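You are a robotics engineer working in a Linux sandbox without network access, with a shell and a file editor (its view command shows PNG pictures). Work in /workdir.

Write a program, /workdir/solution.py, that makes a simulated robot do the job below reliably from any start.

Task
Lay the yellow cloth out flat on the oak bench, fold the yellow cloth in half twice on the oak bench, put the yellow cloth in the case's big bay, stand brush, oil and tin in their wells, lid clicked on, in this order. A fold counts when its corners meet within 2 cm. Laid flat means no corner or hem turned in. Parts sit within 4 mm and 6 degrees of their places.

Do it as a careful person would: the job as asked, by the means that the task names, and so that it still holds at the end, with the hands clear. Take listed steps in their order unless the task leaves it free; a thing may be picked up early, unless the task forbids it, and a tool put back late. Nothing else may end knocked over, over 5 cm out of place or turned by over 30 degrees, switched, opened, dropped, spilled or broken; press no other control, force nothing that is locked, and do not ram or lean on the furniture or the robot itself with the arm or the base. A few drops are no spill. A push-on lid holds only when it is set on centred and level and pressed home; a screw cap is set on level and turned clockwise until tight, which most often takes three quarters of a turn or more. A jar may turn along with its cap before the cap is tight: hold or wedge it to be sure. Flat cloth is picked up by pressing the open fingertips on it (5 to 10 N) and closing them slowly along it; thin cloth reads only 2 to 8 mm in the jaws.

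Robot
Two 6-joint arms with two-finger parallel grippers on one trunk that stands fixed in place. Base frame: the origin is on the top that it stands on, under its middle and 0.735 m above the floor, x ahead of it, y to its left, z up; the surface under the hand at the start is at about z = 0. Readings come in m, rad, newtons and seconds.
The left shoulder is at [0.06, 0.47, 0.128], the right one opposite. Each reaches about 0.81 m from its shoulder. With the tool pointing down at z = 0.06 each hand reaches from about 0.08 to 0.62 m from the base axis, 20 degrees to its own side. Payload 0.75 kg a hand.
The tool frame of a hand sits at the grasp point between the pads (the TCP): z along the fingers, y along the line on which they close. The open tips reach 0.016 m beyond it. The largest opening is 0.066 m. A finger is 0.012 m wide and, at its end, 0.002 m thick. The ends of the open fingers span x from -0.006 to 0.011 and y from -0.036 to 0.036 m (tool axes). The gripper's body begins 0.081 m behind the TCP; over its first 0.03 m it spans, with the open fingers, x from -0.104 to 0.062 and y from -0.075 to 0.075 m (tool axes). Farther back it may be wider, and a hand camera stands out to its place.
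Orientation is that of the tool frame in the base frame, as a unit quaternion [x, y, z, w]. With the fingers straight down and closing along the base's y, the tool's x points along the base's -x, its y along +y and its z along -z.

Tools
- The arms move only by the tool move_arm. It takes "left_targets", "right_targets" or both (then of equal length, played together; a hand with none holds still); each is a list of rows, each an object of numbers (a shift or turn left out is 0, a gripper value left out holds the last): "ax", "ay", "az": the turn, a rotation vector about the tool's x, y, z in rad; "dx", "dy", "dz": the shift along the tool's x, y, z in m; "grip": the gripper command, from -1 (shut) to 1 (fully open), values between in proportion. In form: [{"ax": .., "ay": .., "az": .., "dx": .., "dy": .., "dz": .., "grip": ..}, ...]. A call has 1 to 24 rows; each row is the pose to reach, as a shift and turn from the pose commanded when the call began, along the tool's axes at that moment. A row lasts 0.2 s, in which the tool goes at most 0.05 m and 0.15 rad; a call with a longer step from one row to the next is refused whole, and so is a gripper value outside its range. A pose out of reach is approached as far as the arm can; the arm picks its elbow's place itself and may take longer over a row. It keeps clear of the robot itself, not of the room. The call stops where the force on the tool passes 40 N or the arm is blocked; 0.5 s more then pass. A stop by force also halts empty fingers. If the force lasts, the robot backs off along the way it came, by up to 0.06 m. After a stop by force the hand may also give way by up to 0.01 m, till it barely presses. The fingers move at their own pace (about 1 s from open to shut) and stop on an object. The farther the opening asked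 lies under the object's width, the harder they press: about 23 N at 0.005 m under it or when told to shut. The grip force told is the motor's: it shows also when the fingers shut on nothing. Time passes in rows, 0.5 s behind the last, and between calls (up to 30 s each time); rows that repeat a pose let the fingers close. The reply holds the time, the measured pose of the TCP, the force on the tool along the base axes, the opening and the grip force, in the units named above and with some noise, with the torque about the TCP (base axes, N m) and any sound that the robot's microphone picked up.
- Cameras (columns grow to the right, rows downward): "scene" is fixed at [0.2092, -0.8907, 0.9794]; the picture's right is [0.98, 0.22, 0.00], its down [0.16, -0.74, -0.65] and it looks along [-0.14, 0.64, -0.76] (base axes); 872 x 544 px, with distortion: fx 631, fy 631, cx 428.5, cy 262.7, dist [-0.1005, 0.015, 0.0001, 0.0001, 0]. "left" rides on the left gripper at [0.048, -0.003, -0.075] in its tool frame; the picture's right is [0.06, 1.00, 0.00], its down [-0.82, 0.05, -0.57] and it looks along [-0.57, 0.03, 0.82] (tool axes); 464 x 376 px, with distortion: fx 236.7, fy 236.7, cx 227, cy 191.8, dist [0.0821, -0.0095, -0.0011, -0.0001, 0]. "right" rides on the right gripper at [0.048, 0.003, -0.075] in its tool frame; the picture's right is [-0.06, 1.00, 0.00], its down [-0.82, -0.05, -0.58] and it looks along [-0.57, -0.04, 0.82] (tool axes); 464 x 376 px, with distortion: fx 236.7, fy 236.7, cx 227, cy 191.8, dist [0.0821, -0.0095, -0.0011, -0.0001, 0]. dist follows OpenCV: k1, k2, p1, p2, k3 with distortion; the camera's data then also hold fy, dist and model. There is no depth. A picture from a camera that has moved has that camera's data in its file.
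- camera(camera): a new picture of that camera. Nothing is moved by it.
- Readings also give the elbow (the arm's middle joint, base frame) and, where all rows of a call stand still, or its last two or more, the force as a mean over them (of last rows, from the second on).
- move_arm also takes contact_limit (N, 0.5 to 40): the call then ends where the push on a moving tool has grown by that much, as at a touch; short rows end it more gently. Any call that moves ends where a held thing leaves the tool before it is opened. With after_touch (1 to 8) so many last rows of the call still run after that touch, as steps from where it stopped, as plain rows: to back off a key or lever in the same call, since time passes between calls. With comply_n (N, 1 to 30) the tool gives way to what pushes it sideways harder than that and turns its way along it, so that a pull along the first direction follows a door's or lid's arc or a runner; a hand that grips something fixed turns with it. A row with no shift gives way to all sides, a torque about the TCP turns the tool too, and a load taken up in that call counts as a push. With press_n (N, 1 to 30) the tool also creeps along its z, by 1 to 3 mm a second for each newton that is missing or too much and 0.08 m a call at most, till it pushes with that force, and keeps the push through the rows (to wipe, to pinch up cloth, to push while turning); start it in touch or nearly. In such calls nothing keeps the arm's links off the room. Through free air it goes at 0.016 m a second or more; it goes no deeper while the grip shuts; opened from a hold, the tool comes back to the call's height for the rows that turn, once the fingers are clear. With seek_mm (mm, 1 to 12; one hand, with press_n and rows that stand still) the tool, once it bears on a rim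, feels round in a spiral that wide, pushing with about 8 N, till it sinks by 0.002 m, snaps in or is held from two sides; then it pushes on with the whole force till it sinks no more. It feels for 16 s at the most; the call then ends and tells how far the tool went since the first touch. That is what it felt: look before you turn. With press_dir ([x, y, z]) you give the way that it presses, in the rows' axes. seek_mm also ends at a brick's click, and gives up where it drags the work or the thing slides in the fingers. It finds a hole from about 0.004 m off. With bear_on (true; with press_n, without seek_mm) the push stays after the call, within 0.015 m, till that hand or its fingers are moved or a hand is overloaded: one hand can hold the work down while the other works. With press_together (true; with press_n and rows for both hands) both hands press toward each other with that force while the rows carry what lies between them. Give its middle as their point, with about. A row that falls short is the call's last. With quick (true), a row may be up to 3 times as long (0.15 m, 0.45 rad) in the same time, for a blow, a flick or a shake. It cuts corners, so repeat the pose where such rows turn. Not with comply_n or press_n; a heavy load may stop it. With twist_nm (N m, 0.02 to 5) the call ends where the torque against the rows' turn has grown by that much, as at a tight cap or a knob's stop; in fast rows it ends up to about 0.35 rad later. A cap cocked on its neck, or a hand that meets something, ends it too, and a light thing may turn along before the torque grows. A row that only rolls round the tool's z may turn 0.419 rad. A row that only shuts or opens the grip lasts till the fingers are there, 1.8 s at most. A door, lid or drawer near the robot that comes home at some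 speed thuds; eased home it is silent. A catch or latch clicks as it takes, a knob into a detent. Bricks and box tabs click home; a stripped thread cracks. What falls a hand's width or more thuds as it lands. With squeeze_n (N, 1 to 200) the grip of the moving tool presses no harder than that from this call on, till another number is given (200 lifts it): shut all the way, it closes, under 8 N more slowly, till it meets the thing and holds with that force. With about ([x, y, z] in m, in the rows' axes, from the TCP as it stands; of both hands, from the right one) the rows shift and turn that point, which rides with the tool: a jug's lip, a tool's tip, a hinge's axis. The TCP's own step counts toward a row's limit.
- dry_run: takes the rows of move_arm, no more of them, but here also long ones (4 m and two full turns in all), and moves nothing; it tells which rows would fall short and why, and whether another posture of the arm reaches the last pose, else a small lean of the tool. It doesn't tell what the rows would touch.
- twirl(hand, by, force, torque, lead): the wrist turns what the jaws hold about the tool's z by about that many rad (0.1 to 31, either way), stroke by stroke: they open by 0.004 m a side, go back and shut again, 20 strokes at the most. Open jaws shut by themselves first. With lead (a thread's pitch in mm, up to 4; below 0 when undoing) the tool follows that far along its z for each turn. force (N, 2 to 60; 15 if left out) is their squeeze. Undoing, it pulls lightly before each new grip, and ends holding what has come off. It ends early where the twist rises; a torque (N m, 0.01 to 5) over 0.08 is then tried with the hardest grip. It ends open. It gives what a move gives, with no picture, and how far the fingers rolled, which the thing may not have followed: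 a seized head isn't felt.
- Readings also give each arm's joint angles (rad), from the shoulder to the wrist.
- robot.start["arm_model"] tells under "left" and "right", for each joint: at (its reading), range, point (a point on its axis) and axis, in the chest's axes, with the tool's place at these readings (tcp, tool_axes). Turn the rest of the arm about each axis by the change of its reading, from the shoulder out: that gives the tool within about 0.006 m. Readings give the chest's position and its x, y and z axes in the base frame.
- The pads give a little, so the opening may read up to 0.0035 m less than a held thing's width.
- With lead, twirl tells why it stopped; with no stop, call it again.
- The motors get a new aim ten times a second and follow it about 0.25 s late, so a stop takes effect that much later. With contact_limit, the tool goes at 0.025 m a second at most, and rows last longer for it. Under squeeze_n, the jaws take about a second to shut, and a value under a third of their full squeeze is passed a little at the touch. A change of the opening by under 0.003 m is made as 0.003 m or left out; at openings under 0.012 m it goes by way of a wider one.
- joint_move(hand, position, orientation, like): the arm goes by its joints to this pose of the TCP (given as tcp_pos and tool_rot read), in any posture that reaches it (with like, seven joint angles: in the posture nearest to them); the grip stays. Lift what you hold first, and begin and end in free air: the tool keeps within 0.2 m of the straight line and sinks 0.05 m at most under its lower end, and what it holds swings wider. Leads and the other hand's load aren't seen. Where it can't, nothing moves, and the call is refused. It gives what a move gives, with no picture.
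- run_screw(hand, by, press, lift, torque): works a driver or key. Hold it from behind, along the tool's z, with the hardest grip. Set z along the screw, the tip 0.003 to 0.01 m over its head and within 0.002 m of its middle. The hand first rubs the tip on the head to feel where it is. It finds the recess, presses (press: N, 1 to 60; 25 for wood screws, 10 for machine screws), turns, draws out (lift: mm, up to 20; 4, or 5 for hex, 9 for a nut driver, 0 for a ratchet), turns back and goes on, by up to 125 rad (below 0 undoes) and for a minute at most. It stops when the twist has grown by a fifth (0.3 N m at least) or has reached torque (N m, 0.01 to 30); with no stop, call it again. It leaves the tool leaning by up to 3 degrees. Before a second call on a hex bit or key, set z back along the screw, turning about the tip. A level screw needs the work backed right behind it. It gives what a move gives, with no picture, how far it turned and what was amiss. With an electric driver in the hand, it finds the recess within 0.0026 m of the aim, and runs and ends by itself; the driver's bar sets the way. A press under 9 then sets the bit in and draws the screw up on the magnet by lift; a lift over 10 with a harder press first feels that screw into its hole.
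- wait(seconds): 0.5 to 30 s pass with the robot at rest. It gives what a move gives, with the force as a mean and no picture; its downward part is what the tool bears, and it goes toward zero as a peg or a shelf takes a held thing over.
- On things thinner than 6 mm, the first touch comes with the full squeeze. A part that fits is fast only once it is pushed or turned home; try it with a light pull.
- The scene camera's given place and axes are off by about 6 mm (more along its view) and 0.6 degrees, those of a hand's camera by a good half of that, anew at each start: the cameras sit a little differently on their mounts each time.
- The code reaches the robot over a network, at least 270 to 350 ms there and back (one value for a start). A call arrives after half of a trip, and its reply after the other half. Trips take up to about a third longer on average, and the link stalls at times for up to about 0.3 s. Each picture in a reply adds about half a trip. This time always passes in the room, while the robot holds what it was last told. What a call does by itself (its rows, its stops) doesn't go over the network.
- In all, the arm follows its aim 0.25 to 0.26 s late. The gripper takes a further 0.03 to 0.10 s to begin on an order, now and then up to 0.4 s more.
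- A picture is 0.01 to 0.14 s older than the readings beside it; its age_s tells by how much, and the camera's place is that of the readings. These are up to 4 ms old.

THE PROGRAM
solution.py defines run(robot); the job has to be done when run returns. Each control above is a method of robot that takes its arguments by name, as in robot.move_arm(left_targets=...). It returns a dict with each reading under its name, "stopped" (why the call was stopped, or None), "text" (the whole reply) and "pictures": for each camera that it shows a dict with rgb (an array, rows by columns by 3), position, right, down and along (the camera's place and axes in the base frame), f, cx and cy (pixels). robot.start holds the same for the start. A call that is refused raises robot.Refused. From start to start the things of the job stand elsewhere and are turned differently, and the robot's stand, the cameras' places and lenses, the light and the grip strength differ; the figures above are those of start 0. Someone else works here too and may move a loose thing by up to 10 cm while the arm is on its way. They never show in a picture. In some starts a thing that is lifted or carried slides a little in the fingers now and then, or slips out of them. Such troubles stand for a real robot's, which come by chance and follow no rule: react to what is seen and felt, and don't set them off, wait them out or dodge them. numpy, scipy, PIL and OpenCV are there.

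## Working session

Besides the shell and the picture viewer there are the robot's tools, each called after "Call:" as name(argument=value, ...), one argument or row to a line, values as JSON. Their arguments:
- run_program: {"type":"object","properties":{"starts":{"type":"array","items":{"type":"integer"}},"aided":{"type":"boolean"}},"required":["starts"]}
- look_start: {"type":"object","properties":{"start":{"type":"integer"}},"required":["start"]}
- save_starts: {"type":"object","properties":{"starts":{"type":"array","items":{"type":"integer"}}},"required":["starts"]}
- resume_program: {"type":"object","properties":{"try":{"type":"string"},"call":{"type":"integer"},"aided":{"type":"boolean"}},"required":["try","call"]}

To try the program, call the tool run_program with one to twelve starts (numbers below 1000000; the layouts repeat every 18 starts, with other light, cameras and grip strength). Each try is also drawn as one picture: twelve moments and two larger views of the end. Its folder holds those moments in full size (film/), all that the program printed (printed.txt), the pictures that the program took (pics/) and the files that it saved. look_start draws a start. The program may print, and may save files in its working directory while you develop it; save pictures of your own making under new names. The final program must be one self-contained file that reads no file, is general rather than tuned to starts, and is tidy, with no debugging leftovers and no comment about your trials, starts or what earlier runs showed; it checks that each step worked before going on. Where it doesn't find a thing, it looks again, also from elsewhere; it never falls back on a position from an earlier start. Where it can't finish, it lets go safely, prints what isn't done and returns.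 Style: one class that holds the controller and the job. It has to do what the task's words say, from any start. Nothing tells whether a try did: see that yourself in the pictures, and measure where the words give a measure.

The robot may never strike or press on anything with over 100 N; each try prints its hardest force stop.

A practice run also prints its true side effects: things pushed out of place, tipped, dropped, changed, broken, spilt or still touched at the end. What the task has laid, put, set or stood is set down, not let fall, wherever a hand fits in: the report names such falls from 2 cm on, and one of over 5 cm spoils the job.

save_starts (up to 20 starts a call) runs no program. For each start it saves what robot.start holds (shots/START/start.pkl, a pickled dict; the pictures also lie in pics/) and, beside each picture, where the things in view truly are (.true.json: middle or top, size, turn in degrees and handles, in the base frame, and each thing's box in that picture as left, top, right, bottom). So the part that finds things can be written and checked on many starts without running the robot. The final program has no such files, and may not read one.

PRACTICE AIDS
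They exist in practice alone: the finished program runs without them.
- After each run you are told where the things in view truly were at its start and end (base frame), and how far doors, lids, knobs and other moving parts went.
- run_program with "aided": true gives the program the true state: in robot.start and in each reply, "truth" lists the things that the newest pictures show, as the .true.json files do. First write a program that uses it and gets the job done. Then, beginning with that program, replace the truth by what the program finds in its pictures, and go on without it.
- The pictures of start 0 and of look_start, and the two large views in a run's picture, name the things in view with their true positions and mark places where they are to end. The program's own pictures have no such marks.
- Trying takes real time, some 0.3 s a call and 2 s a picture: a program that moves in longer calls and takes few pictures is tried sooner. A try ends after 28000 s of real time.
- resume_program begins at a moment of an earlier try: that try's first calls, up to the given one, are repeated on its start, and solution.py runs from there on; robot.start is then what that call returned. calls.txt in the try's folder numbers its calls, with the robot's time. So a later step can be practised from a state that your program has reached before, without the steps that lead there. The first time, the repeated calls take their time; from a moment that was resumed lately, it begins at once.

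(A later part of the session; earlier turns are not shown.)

View /workdir/tmp/a.png

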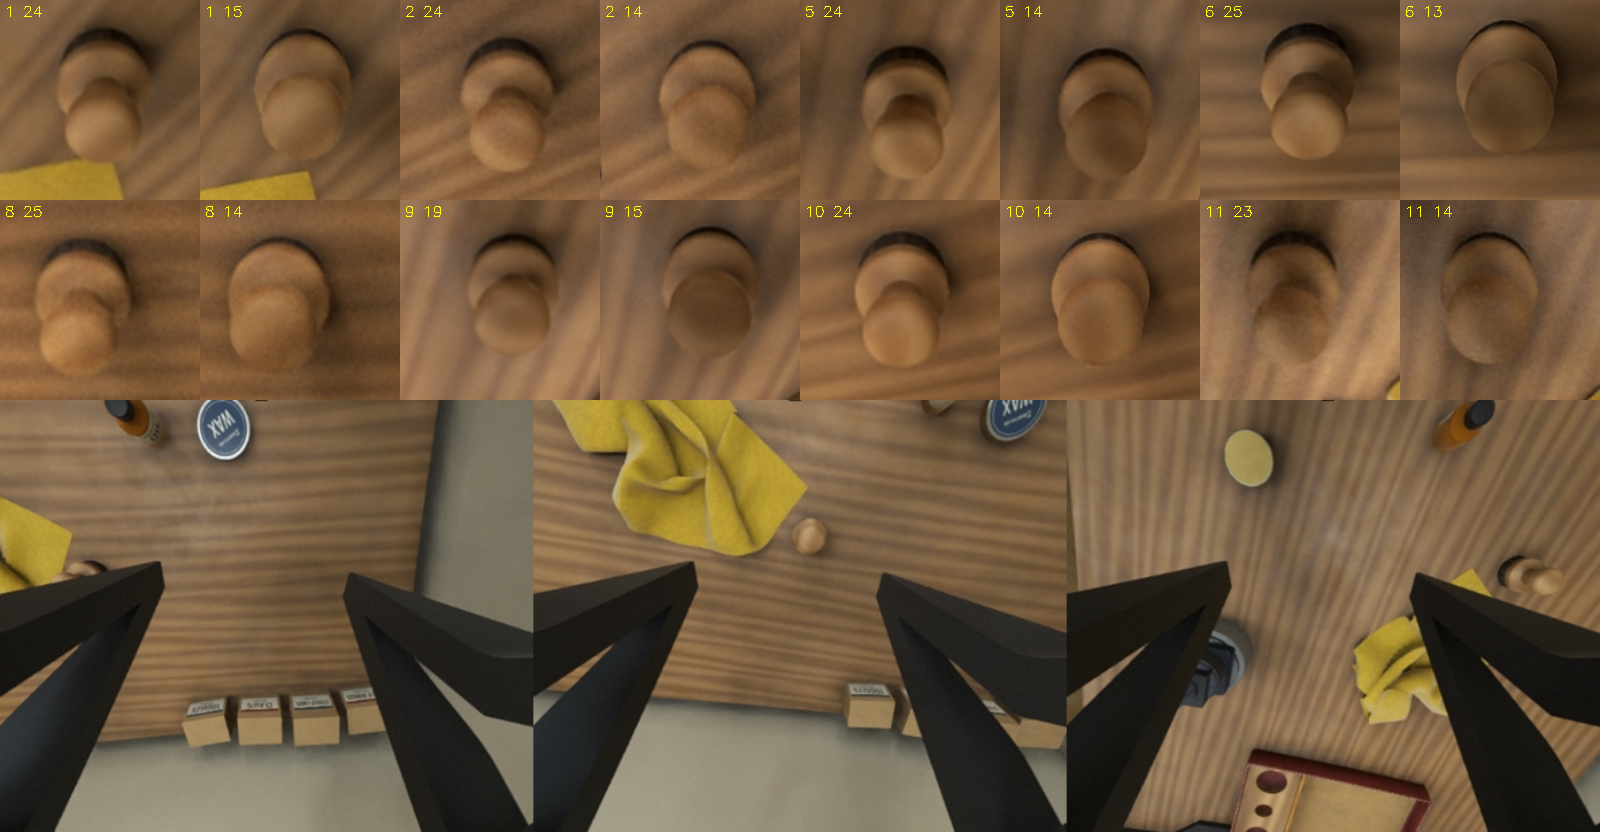

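```bash
cd /workdir; wc -l dev/parts/*; cat dev/parts/00_head.py dev/parts/10_motion.py
```

```text
  255 dev/parts/00_head.py
  303 dev/parts/10_motion.py
  280 dev/parts/20_calib.py
  108 dev/parts/30_cloth_see.py
  275 dev/parts/40_cloth_do.py
  161 dev/parts/45_fold.py
  111 dev/parts/60_things_do.py
    3 dev/parts/90_work.py
 1496 total
"""Lay out and fold the cloth, then pack cloth, brush, oil and tin into the care case.

The joint readings are off by some degrees, so the program first calibrates both arms and all
cameras on the case. From then on every pose is the true pose of the middle between the fingertips.
"""
from itertools import combinations, product
from types import SimpleNamespace

import cv2
import numpy as np
from scipy.ndimage import gaussian_filter1d, map_coordinates, minimum_filter1d
from scipy.optimize import least_squares
from scipy.spatial.transform import Rotation

HANDS = ("left", "right")
UP = np.array([0.0, 0.0, 1.0])

# The robot.
TIP = np.array([0.003, 0.0, 0.016])  # middle between the fingertips, tool frame
OPEN = 0.066
FINGERS_DOWN = np.diag([-1.0, 1.0, -1.0])
VIEW_ANGLE = 0.38  # between the fingers' direction and the camera's best line of sight
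ELBOW_LIMIT = 0.555  # the bench stands in a corner: an elbow's y stays under this
# Balls (x, y, z, radius; from the fingertips, tool axes) that enclose a gripper.
GRIPPER = np.array([[0, 0, -0.014, 0.018], [0.047, 0, -0.098, 0.018], [-0.085, 0, -0.125, 0.034], [-0.04, 0, -0.135, 0.025],
                    [0, 0, -0.16, 0.04], [0, 0, -0.215, 0.045]]
                   + [[0, side * y, z, radius] for side in (1, -1) for y, z, radius in
                      ((0.022, -0.04, 0.026), (0.03, -0.075, 0.027), (0.052, -0.108, 0.028), (0.018, -0.112, 0.033))])
MAST_RADIUS = 0.05  # the trunk's mast stands on the origin
BACK_WALL = 0.61
# Spread of an arm's errors: joint offsets, base shift, turn and shift of the camera on its mount.
ARM_SPREAD = np.r_[np.radians([2, 1, 1, 3, 2, 2]), [0.005] * 3, [0.007] * 3, [0.004] * 3]
SCENE_SPREAD = np.r_[[0.012] * 3, [0.008] * 3]

# The case in its own frame: x points from the wells to the big bay.
CASE_HALF = (0.158, 0.114)
CASE_WALL, CASE_RIM, CASE_FLOOR, CASE_BLOCK = 0.004, 0.031, 0.004, 0.020
BAY_MIDDLE = np.array([0.047, 0.0, CASE_FLOOR])
WELLS = {"brush": (-0.1115, -0.068, 0.022), "oil": (-0.1115, -0.005, 0.016), "tin": (-0.1115, 0.065, 0.027)}

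# The things: radius, height, and the height and width at which the fingertips take them.
THINGS = {"brush": SimpleNamespace(radius=0.021, height=0.064, hold=0.02, width=0.042),
          "oil": SimpleNamespace(radius=0.015, height=0.080, hold=0.03, width=0.030),
          "tin": SimpleNamespace(radius=0.026, height=0.025, hold=0.018, width=0.052),
          "lid": SimpleNamespace(radius=0.0285, height=0.012, hold=0.003, width=0.057)}

# The cloth.
LAYER, PRESSED_LAYER = 0.002, 0.00115  # its thickness
ROUNDS = 10  # of spreading and folding, at the most
CLOTH_SPOT = np.array([0.29, 0.045])  # the middle of the bench, where both hands reach
MAP_RANGE = ((-0.1, 0.63), (-0.42, 0.48))  # of the bench, mapped at 1 mm
# Hand positions (x, z) that lay hanging cloth down toward the robot and away from it; the hem is dragged straight first.
LAY_NEAR = ((0.55, 0.335), (0.52, 0.3), (0.39, 0.25), (0.31, 0.19), (0.22, 0.09), (0.17, 0.025), (0.145, 0.011))
LAY_FAR = ((0.11, 0.335), (0.125, 0.3), (0.25, 0.252), (0.32, 0.19), (0.405, 0.09), (0.45, 0.025), (0.475, 0.011))
CORNER_SPOTS = ((0.004, 0.004), (0.016, 0.012))  # where a released corner is pressed flat, forward and outward of the pinch
EDGE_SPOTS = ((0.008, 0.0), (0.022, 0.008), (0.034, 0.016))  # the same for an edge
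# The folds: layers held, distance between the hands, where they turn back, the cloth's width, and how far the left hand ends
# behind and to the right of the corner beneath. The first fold leaves the upper layer a little to the left, because as the
# outer layer of the second fold it comes to lie short.
FOLDS = (SimpleNamespace(layers=1, span=0.278, back=(0.145, 0.11), width=0.305, looking=1.35, inset=(0.025, 0.006)),
         SimpleNamespace(layers=2, span=0.114, back=(0.15, -0.035), width=0.15, looking=0.8, inset=(0.042, 0.015)))


class Unfinished(Exception):
    """A step could not be done."""


def turn(vector):
    """Rotation matrix of a rotation vector."""
    return cv2.Rodrigues(np.asarray(vector, float))[0]


def turn_of(matrix):
    """Rotation vector of a rotation matrix."""
    return Rotation.from_matrix(matrix).as_rotvec()


def about_y(angle):
    c, s = np.cos(angle), np.sin(angle)
    return np.array([[c, 0, s], [0, 1, 0], [-s, 0, c]])


def about_z(angle):
    c, s = np.cos(angle), np.sin(angle)
    return np.array([[c, -s, 0], [s, c, 0], [0, 0, 1]])


def unit(vector):
    vector = np.asarray(vector, float)
    return vector / (np.linalg.norm(vector, axis=-1, keepdims=True) + 1e-12)


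def norm(vector):
    return np.linalg.norm(vector, axis=-1)


def heading(vector):
    return float(np.arctan2(vector[1], vector[0]))


def along(angle):
    return np.array([np.cos(angle), np.sin(angle)])


def wrap(angle):
    return (angle + np.pi) % (2 * np.pi) - np.pi


def at(xy, z):
    return np.array([xy[0], xy[1], z], float)


def hand_down(yaw, lean=(0.0, 0.0)):
    """Fingers down and closing across `yaw`, which the camera faces; `lean` tips them that way (rad)."""
    return turn([lean[1], -lean[0], 0.0]) @ about_z(yaw) @ FINGERS_DOWN


def hand_viewing(tip, target, yaw):
    """A hand at `tip` whose camera has `target` in the clear part of its picture, short of the fingers."""
    way = np.asarray(target) - tip
    aside = VIEW_ANGLE - np.arctan2(0.048, norm(way) + 0.091)
    return hand_down(yaw, unit(way[:2]) * np.arctan2(norm(way[:2]), -way[2])) @ about_y(aside)


def project(view, points):
    """Pixels at which a view shows points of the base frame."""
    local = (np.asarray(points, float) - view.pos) @ view.rot
    depth = np.maximum(local[..., 2], 1e-3)
    x, y = local[..., 0] / depth, local[..., 1] / depth
    r2 = np.minimum(x * x + y * y, 3.0)
    k1, k2, p1, p2, k3 = view.dist
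    radial = 1 + r2 * (k1 + r2 * (k2 + r2 * k3))
    u = x * radial + 2 * p1 * x * y + p2 * (r2 + 2 * x * x)
    v = y * radial + 2 * p2 * x * y + p1 * (r2 + 2 * y * y)
    return np.stack([view.lens[0, 0] * u + view.lens[0, 2], view.lens[1, 1] * v + view.lens[1, 2]], -1)


def on_plane(view, pixels, z):
    """Points at height z that a view shows at these pixels."""
    flat = cv2.undistortPoints(np.asarray(pixels, float).reshape(-1, 1, 2), view.lens, view.dist).reshape(-1, 2)
    rays = np.c_[flat, np.ones(len(flat))] @ view.rot.T
    return view.pos + rays * ((z - view.pos[2]) / np.minimum(rays[:, 2], -1e-3))[:, None]


def sample(image, pixels, outside=0.0):
    return map_coordinates(image, [pixels[..., 1], pixels[..., 0]], order=1, cval=outside, output=np.float32)


def in_picture(view, pixels, margin=3):
    height, width = view.rgb.shape[:2]
    return ((pixels > margin) & (pixels < [width - 1 - margin, height - 1 - margin])).all(-1)


def grid(x_range, y_range, step, z):
    """Points of a level plane as an array [ix, iy, 3]."""
    x, y = np.meshgrid(np.arange(*x_range, step), np.arange(*y_range, step), indexing="ij")
    return np.stack([x, y, np.full_like(x, z)], -1)


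def disc(radius):
    return cv2.getStructuringElement(cv2.MORPH_ELLIPSE, (2 * radius + 1, 2 * radius + 1))


def edge_line(start, end, outward, count):
    """Points along a straight edge, its direction there, and the way to its outer side."""
    points = np.linspace(start, end, count)
    return np.stack([points, np.tile(unit(np.subtract(end, start)), (count, 1)), np.tile(outward, (count, 1))])


def edge_ring(middle, radius, count):
    """The same for a level circle."""
    angles = np.linspace(0, 2 * np.pi, count, endpoint=False)
    outward = np.c_[np.cos(angles), np.sin(angles), np.zeros(count)]
    return np.stack([middle + radius * outward, np.cross(UP, outward), outward])


def find_edges(view, edges, image, reach, least, gate=None):
    """Where `image` rises most toward the outer side of each model edge point, within `reach` pixels.

    Returns which points were found, their pixels and the edge normals in the picture.
    """
    points, tangents, outward = edges
    pixels = project(view, points)
    ways = unit(project(view, points + 1e-3 * tangents) - pixels)
    normals = np.c_[-ways[:, 1], ways[:, 0]]
    normals *= np.sign(((project(view, points + 1e-3 * outward) - pixels) * normals).sum(1))[:, None]
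    steps = np.arange(-reach, reach + 0.1, 0.5)
    across = normals[:, None]
    spots = pixels[:, None] + across * steps[:, None]
    rise = (sample(image, spots + across) - sample(image, spots - across)) * in_picture(view, spots)
    if gate is not None:
        rise *= gate(spots, across)
    rows, best = np.arange(len(points)), rise.argmax(1)
    inner = np.clip(best, 1, len(steps) - 2)
    before, peak, after = (rise[rows, inner + k] for k in (-1, 0, 1))
    shift = steps[inner] + 0.5 * np.clip(0.5 * (before - after) / np.minimum(before - 2 * peak + after, -1e-6), -1, 1)
    found = (best == inner) & (peak > least) & (before > 0) & (after > 0) & ((points - view.pos) @ view.rot[:, 2] > 0.02)
    return found, pixels + normals * shift[:, None], normals


def balls(tip, rotation):
    return tip + GRIPPER[:, :3] @ rotation.T


def hands_gap(one, another):
    """Clear distance between two grippers at these poses."""
    return (norm(balls(*one)[:, None] - balls(*another)) - GRIPPER[:, 3] - GRIPPER[:, 3:]).min()


def room_gap(tip, rotation):
    """Clear distance of a gripper from the mast and from the wall behind the bench."""
    middles = balls(tip, rotation)
    return (np.minimum(norm(middles[:, :2]) - MAST_RADIUS, BACK_WALL - middles[:, 0]) - GRIPPER[:, 3]).min()


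def finger_points(tip, rotation, opening):
    """Points on the outer sides of the fingers."""
    outline = np.array([[x, side * (opening / 2 + y), z] for side in (1, -1) for x in (-0.006, 0.006)
                        for y, z in ((0.002, 0.0), (0.014, -0.011), (0.026, -0.021), (0.036, -0.03), (0.045, -0.038))])
    return tip + outline @ rotation.T
< truncated lines 257-330 >
...n(turn_of(rotation.T @ camera_axes))),
            command=(position, rotation),
            drift=np.zeros(6),
            goal=None,
        )

    def read_tool(self, hand):
        rotation = Rotation.from_quat(self.reading[f"{hand}_tool_rot"]).as_matrix()
        return np.array(self.reading[f"{hand}_tcp_pos"]), rotation

    def forward(self, hand, angles):
        """TCP pose at these joint angles."""
        arm = self.arms[hand]
        waist = about_z(angles[0])
        upper, fore = waist @ about_y(angles[1]), waist @ about_y(angles[1] + angles[2])
        tool = fore @ about_z(angles[3]) @ about_y(angles[4]) @ about_z(angles[5])
        return arm.shoulder + np.column_stack([upper[:, 2], fore[:, 2], tool[:, 2]]) @ arm.links, tool

    def inverse(self, hand, position, rotation):
        """Joint angles for a TCP pose, elbow up and wrist unflipped."""
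        arm = self.arms[hand]
        upper, fore, tool = arm.links
        wrist = position - tool * rotation[:, 2] - arm.shoulder
        waist = heading(wrist)
        elbow = np.arccos(np.clip((wrist @ wrist - upper**2 - fore**2) / (2 * upper * fore), -1, 1))
        lift = np.arctan2(norm(wrist[:2]), wrist[2]) - np.arctan2(fore * np.sin(elbow), upper + fore * np.cos(elbow))
        rest = (about_z(waist) @ about_y(lift + elbow)).T @ rotation
        return np.array([waist, lift, elbow, np.arctan2(rest[1, 2], rest[0, 2]),
                         np.arccos(np.clip(rest[2, 2], -1, 1)), np.arctan2(rest[2, 1], -rest[2, 0])])

    def true_tool(self, hand, angles, errors):
        position, rotation = self.forward(hand, angles + errors[:6])
        return position + errors[6:9], rotation

    def pose(self, hand):
        """True pose of the fingertips."""
        position, rotation = self.true_tool(hand, self.inverse(hand, *self.read_tool(hand)), self.errors[hand])
        return position + rotation @ TIP, rotation

    def angles_for(self, hand, tip, rotation):
        """Joint readings at which the fingertips truly have this pose."""
        errors = self.errors[hand]
        return self.inverse(hand, tip - rotation @ TIP - errors[6:9], rotation) - errors[:6]

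    def slack(self, hand, tip, rotation):
        """How far (rad) this pose keeps the joints from their ends, the arm from a stretch, the elbow from the room."""
        arm = self.arms[hand]
        angles = self.angles_for(hand, tip, rotation)
        elbow = arm.shoulder[1] + arm.links[0] * np.sin(angles[0]) * np.sin(angles[1])
        return min((angles - arm.limits[:, 0]).min(), (arm.limits[:, 1] - angles).min(),
                   angles[2] - 0.3, angles[4] - 0.2, 1.7 - abs(angles[3]), (ELBOW_LIMIT - elbow) / arm.links[0] + 0.05)

    def reachable(self, hand, tip, rotation, margin=0.1):
        """This rotation, leant to or from the shoulder as far as the arm needs it to hold the fingertips there."""
        axis = np.cross(unit(at(np.asarray(tip)[:2] - self.arms[hand].shoulder[:2], 0.0)), UP)
        best = (-np.inf, rotation)
        for lean, side in product(np.arange(0, 1.0, 0.05), (1, -1)):
            leant = turn(side * lean * axis) @ rotation
            best = max(best, (self.slack(hand, tip, leant), leant), key=lambda entry: entry[0])
            if best[0] > margin:
                break
        return best[1]

    def upright(self, hand, tip, yaw, lean=(0.0, 0.0)):
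        """Fingers as nearly down as the arm can hold them there."""
        return self.reachable(hand, tip, hand_down(yaw, lean))

    def opening(self, hand):
        return self.reading[f"{hand}_opening"]

    # ------------------------------------------------------------------ motion

    def call(self, control, **arguments):
        reply = getattr(self.robot, control)(**arguments)
        if "left_tcp_pos" in reply:
            self.reading = reply
        return reply

    def between(self, hand, start, end, count):
        """`count` poses on the straight way from one pose to another; big turns follow the joints."""
        first, last = self.angles_for(hand, *start), self.angles_for(hand, *end)
        change = turn_of(start[1].T @ end[1])
        poses = []
        for share in np.arange(1, count + 1) / count:
            if abs(last[5] - first[5]) > 2.0 or norm(change) > 2.0:
                rotation = self.true_tool(hand, first + share * (last - first), self.errors[hand])[1]
            else:
                rotation = start[1] @ turn(share * change)
            poses.append((start[0] + share * (end[0] - start[0]), rotation))
        return poses

    def rows_needed(self, hand, start, end, step):
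        rotations = [start[1]] + [rotation for _, rotation in self.between(hand, start, end, 6)]
        sweep = 6 * max(norm(turn_of(a.T @ b)) for a, b in zip(rotations, rotations[1:]))
        return max(1, int(np.ceil(max(norm(end[0] - start[0]) / step, sweep / 0.125))))

    def command_for(self, hand, angles, before):
        """Pose to command so that the soft joints, coming from `before`, end at `angles`."""
        arm = self.arms[hand]
        arm.drift = np.clip(arm.drift + (angles - before) / 0.004, -1, 1)
        out = np.sin(angles[1])
        sag = np.array([0, 0.013 + 0.014 * out, 0.007, 0, 0, 0])
        friction = np.array([0.002, 0.011 + 0.007 * out, 0.005, 0.001, 0.002, 0.002])
        return self.forward(hand, angles - sag + friction * arm.drift)

    def move(self, ways, step=0.04, free=True, **options):
        """Take the hands together through waypoints: {hand: [(tip, rotation[, opening]), ...]}.

        `free` says that nothing holds the hands back, so what they end off by is fed into the next move.
        Returns why the move stopped early, or None.
        """
        poses = {hand: [self.pose(hand)] for hand in ways}
        openings = {hand: [] for hand in ways}
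        for points in zip(*ways.values()):
            ends = {hand: (np.asarray(point[0], float), point[1]) for hand, point in zip(ways, points)}
            count = max(self.rows_needed(hand, poses[hand][-1], ends[hand], step) for hand in ways)
            for hand, point in zip(ways, points):
                poses[hand] += self.between(hand, poses[hand][-1], ends[hand], count)
                openings[hand] += [point[2] if len(point) > 2 else None] * count
        commands = {}
        for hand in ways:
            angles = [self.angles_for(hand, *pose) for pose in poses[hand]]
            commands[hand] = [(*self.command_for(hand, now, before), opening)
                              for before, now, opening in zip(angles, angles[1:], openings[hand])]
            self.arms[hand].goal = poses[hand][-1]
        stopped = self.send(commands, **options)
        if free and not stopped:
            for hand in ways:
                arm = self.arms[hand]
                off = self.pose(hand)[0] - arm.goal[0]
                if norm(off) < 0.03:
                    arm.command = (arm.command[0] + 0.7 * off, arm.command[1])
        return stopped

    def send(self, commands, **options):
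        """Play commanded TCP poses {hand: [(position, rotation, opening), ...]} as rows of move_arm."""
        rows = {hand: [] for hand in commands}
        last = {hand: self.arms[hand].command for hand in commands}
        for targets in zip(*commands.values()):
            changes = {hand: (target[0] - last[hand][0], turn_of(last[hand][1].T @ target[1]))
                       for hand, target in zip(commands, targets)}
            count = max(int(max(norm(shift) / 0.048, norm(spin) / 0.145)) + 1 for shift, spin in changes.values())
            for hand, target in zip(commands, targets):
                shift, spin = changes[hand]
                rows[hand] += [(last[hand][0] + shift * k / count, last[hand][1] @ turn(spin * k / count), target[2])
                               for k in range(1, count + 1)]
                last[hand] = target[:2]
        total = len(next(iter(rows.values())))
        size = int(np.ceil(total / np.ceil(total / 22)))
        for first in range(0, total, size):
            part = {hand: rows[hand][first:first + size] for hand in rows}
            reply = self.call("move_arm", **options,
                              **{f"{hand}_targets": [self.row(hand, *row) for row in part[hand]] for hand in part})
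            for hand in part:
                self.track_command(hand, part[hand], reply)
            if reply["stopped"] or "hand out of reach" in reply["text"]:
                return reply["stopped"] or "out of reach"
        return None

    def row(self, hand, position, rotation, opening):
        origin, axes = self.arms[hand].command
        values = np.r_[axes.T @ (position - origin), turn_of(axes.T @ rotation)]
        row = dict(zip(("dx", "dy", "dz", "ax", "ay", "az"), values.tolist()))
        if opening is not None:
            row["grip"] = float(np.clip(2 * opening / OPEN - 1, -1, 1))
        return row

    def track_command(self, hand, rows, reply):
        """Keep track of the commanded pose, which the readings do not tell."""
        arm = self.arms[hand]
        if f"{hand} hand out of reach" in reply["text"]:
            arm.command = self.read_tool(hand)
        elif reply["stopped"]:
            position, rotation = self.read_tool(hand)
            corners = [arm.command] + [row[:2] for row in rows]
            passed = [(a[0] + share * (b[0] - a[0]), a[1] @ turn(share * turn_of(a[1].T @ b[1])))
                      for a, b in zip(corners, corners[1:]) for share in np.linspace(0, 1, 9)]
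            nearest = min(passed, key=lambda pose: norm(pose[0] - position) + 0.1 * norm(turn_of(pose[1].T @ rotation)))
            arm.command = nearest if norm(nearest[0] - position) < 0.02 else (position, rotation)
        else:
            arm.command = rows[-1][:2]

    def go(self, hand, *points, **options):
        """One hand through waypoints."""
        return self.move({hand: list(points)}, **options)

    def route(self, hand, start, end, height):
        """Waypoints from one pose to another: up to `height`, round the shoulder, and down."""
        shoulder = self.arms[hand].shoulder[:2]
        ways = [tip[:2] - shoulder for tip, _ in (start, end)]
        first, last = (np.array([norm(way), heading(way), max(tip[2], height)]) for way, (tip, _) in zip(ways, (start, end)))
        count = max(1, int(np.ceil(max(norm(ways[1] - ways[0]) / 0.12, abs(last[1] - first[1]) / 0.35))))
        points = []
        for (radius, angle, z), (_, turned) in zip(np.linspace(first, last, count + 1),
                                                   [start] + self.between(hand, start, end, count)):
            point = at(shoulder + radius * along(angle), z)
            points.append((point, self.reachable(hand, point, turned, 0.05)))
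        return points[int(start[0][2] > height - 0.005):len(points) - int(end[0][2] > height - 0.005)] + [end]

    def things_gap(self, tip, rotation, opening, spare=None):
        """Clear distance of a gripper from the case and from the things on the bench, but for `spare`."""
        points = np.vstack([balls(tip, rotation)[1:], finger_points(tip, rotation, opening)])
        radii = np.r_[GRIPPER[1:, 3], np.zeros(len(points) - len(GRIPPER) + 1)]
        gaps = [np.maximum(norm(points[:, :2] - foot[:2]) - THINGS[name].radius, points[:, 2] - foot[2] - THINGS[name].height)
                for name, foot in self.feet.items() if name != spare]
        if self.case is not None:
            local = np.abs((points - at(self.case, 0.0)) @ about_z(self.case[2]))
            outside = (local[:, :2] - CASE_HALF).max(1)
            gaps.append(np.minimum(np.maximum(np.abs(outside + CASE_WALL / 2) - CASE_WALL / 2, points[:, 2] - CASE_RIM),
                                   np.maximum(outside, points[:, 2] - CASE_FLOOR)))
        return min(((gap - radii).min() for gap in gaps), default=1.0)

    def way_gap(self, hand, points):
        """Least clearance of a hand, once under way, along these waypoints."""
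        there = self.pose(other(hand))
        poses = [self.pose(hand)]
        for point in points:
            poses += self.between(hand, poses[-1], point, 3)
        return min(min(hands_gap(pose, there) - 0.01, room_gap(*pose), self.things_gap(*pose, OPEN),
                       self.slack(hand, *pose) + 0.01) for pose in poses[1:])

    def travel(self, hand, tip, rotation, opening=None, height=0.14, **options):
        """One hand to a pose, over whatever stands on the bench and round the other hand."""
        start, end = self.pose(hand), (np.asarray(tip, float), rotation)
        way = self.route(hand, start, end, height)
        gap = self.way_gap(hand, way)
        wanted = min(0.012, self.way_gap(hand, [start]), hands_gap(end, self.pose(other(hand))) - 0.01,
                     room_gap(*end), self.things_gap(*end, OPEN)) - 0.003
        for reach, rise, angle in product((0.07, 0.14), (0.02, 0.1), np.arange(8) * np.pi / 4):
            if gap >= wanted:
                break
            shift = at(reach * along(angle), rise)
            leave, arrive = (start[0] + shift, start[1]), (end[0] + shift, end[1])
            for detour in ([leave] + self.route(hand, leave, end, height), self.route(hand, start, arrive, height) + [end]):
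                gap, way = max((gap, way), (self.way_gap(hand, detour), detour), key=lambda entry: entry[0])
        if gap < wanted:
            self.note("tight way", hand, round(gap, 3), start[0], end[0], np.min([[hands_gap(p, self.pose(other(hand))), room_gap(*p), self.things_gap(*p, OPEN), self.slack(hand, *p)] for p in way], axis=0), self.angles_for(hand, *start), self.angles_for(hand, *end))
        return self.go(hand, *[(*point, opening) for point in way], **options)

    def settle(self, *hands, within=0.001, tries=3):
        """Trim the hands onto their goals."""
        for _ in range(tries):
            off = [hand for hand in hands if norm(self.pose(hand)[0] - self.arms[hand].goal[0]) > within]
            if not off:
                return
            self.move({hand: [self.arms[hand].goal] for hand in off})

    def set_jaws(self, hands, openings, **options):
        """Run the jaws through these openings while the hands keep their commanded poses."""
        return self.send({hand: [(*self.arms[hand].command, opening) for opening in openings] for hand in hands},
                         **options)

    def sync(self, hand):
        """Make the commanded pose known by a joint move to where the hand is."""
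        arm = self.arms[hand]
        position, rotation = self.read_tool(hand)
        joints = np.insert((self.inverse(hand, position, rotation) - arm.zero) * arm.signs, 2, 0.0)
        try:
            self.call("joint_move", hand=hand, position=position.tolist(),
                      orientation=Rotation.from_matrix(rotation).as_quat().tolist(), like=joints.tolist())
        except self.robot.Refused:
            pass
        arm.command = (position, rotation)
        arm.goal = self.pose(hand)
```

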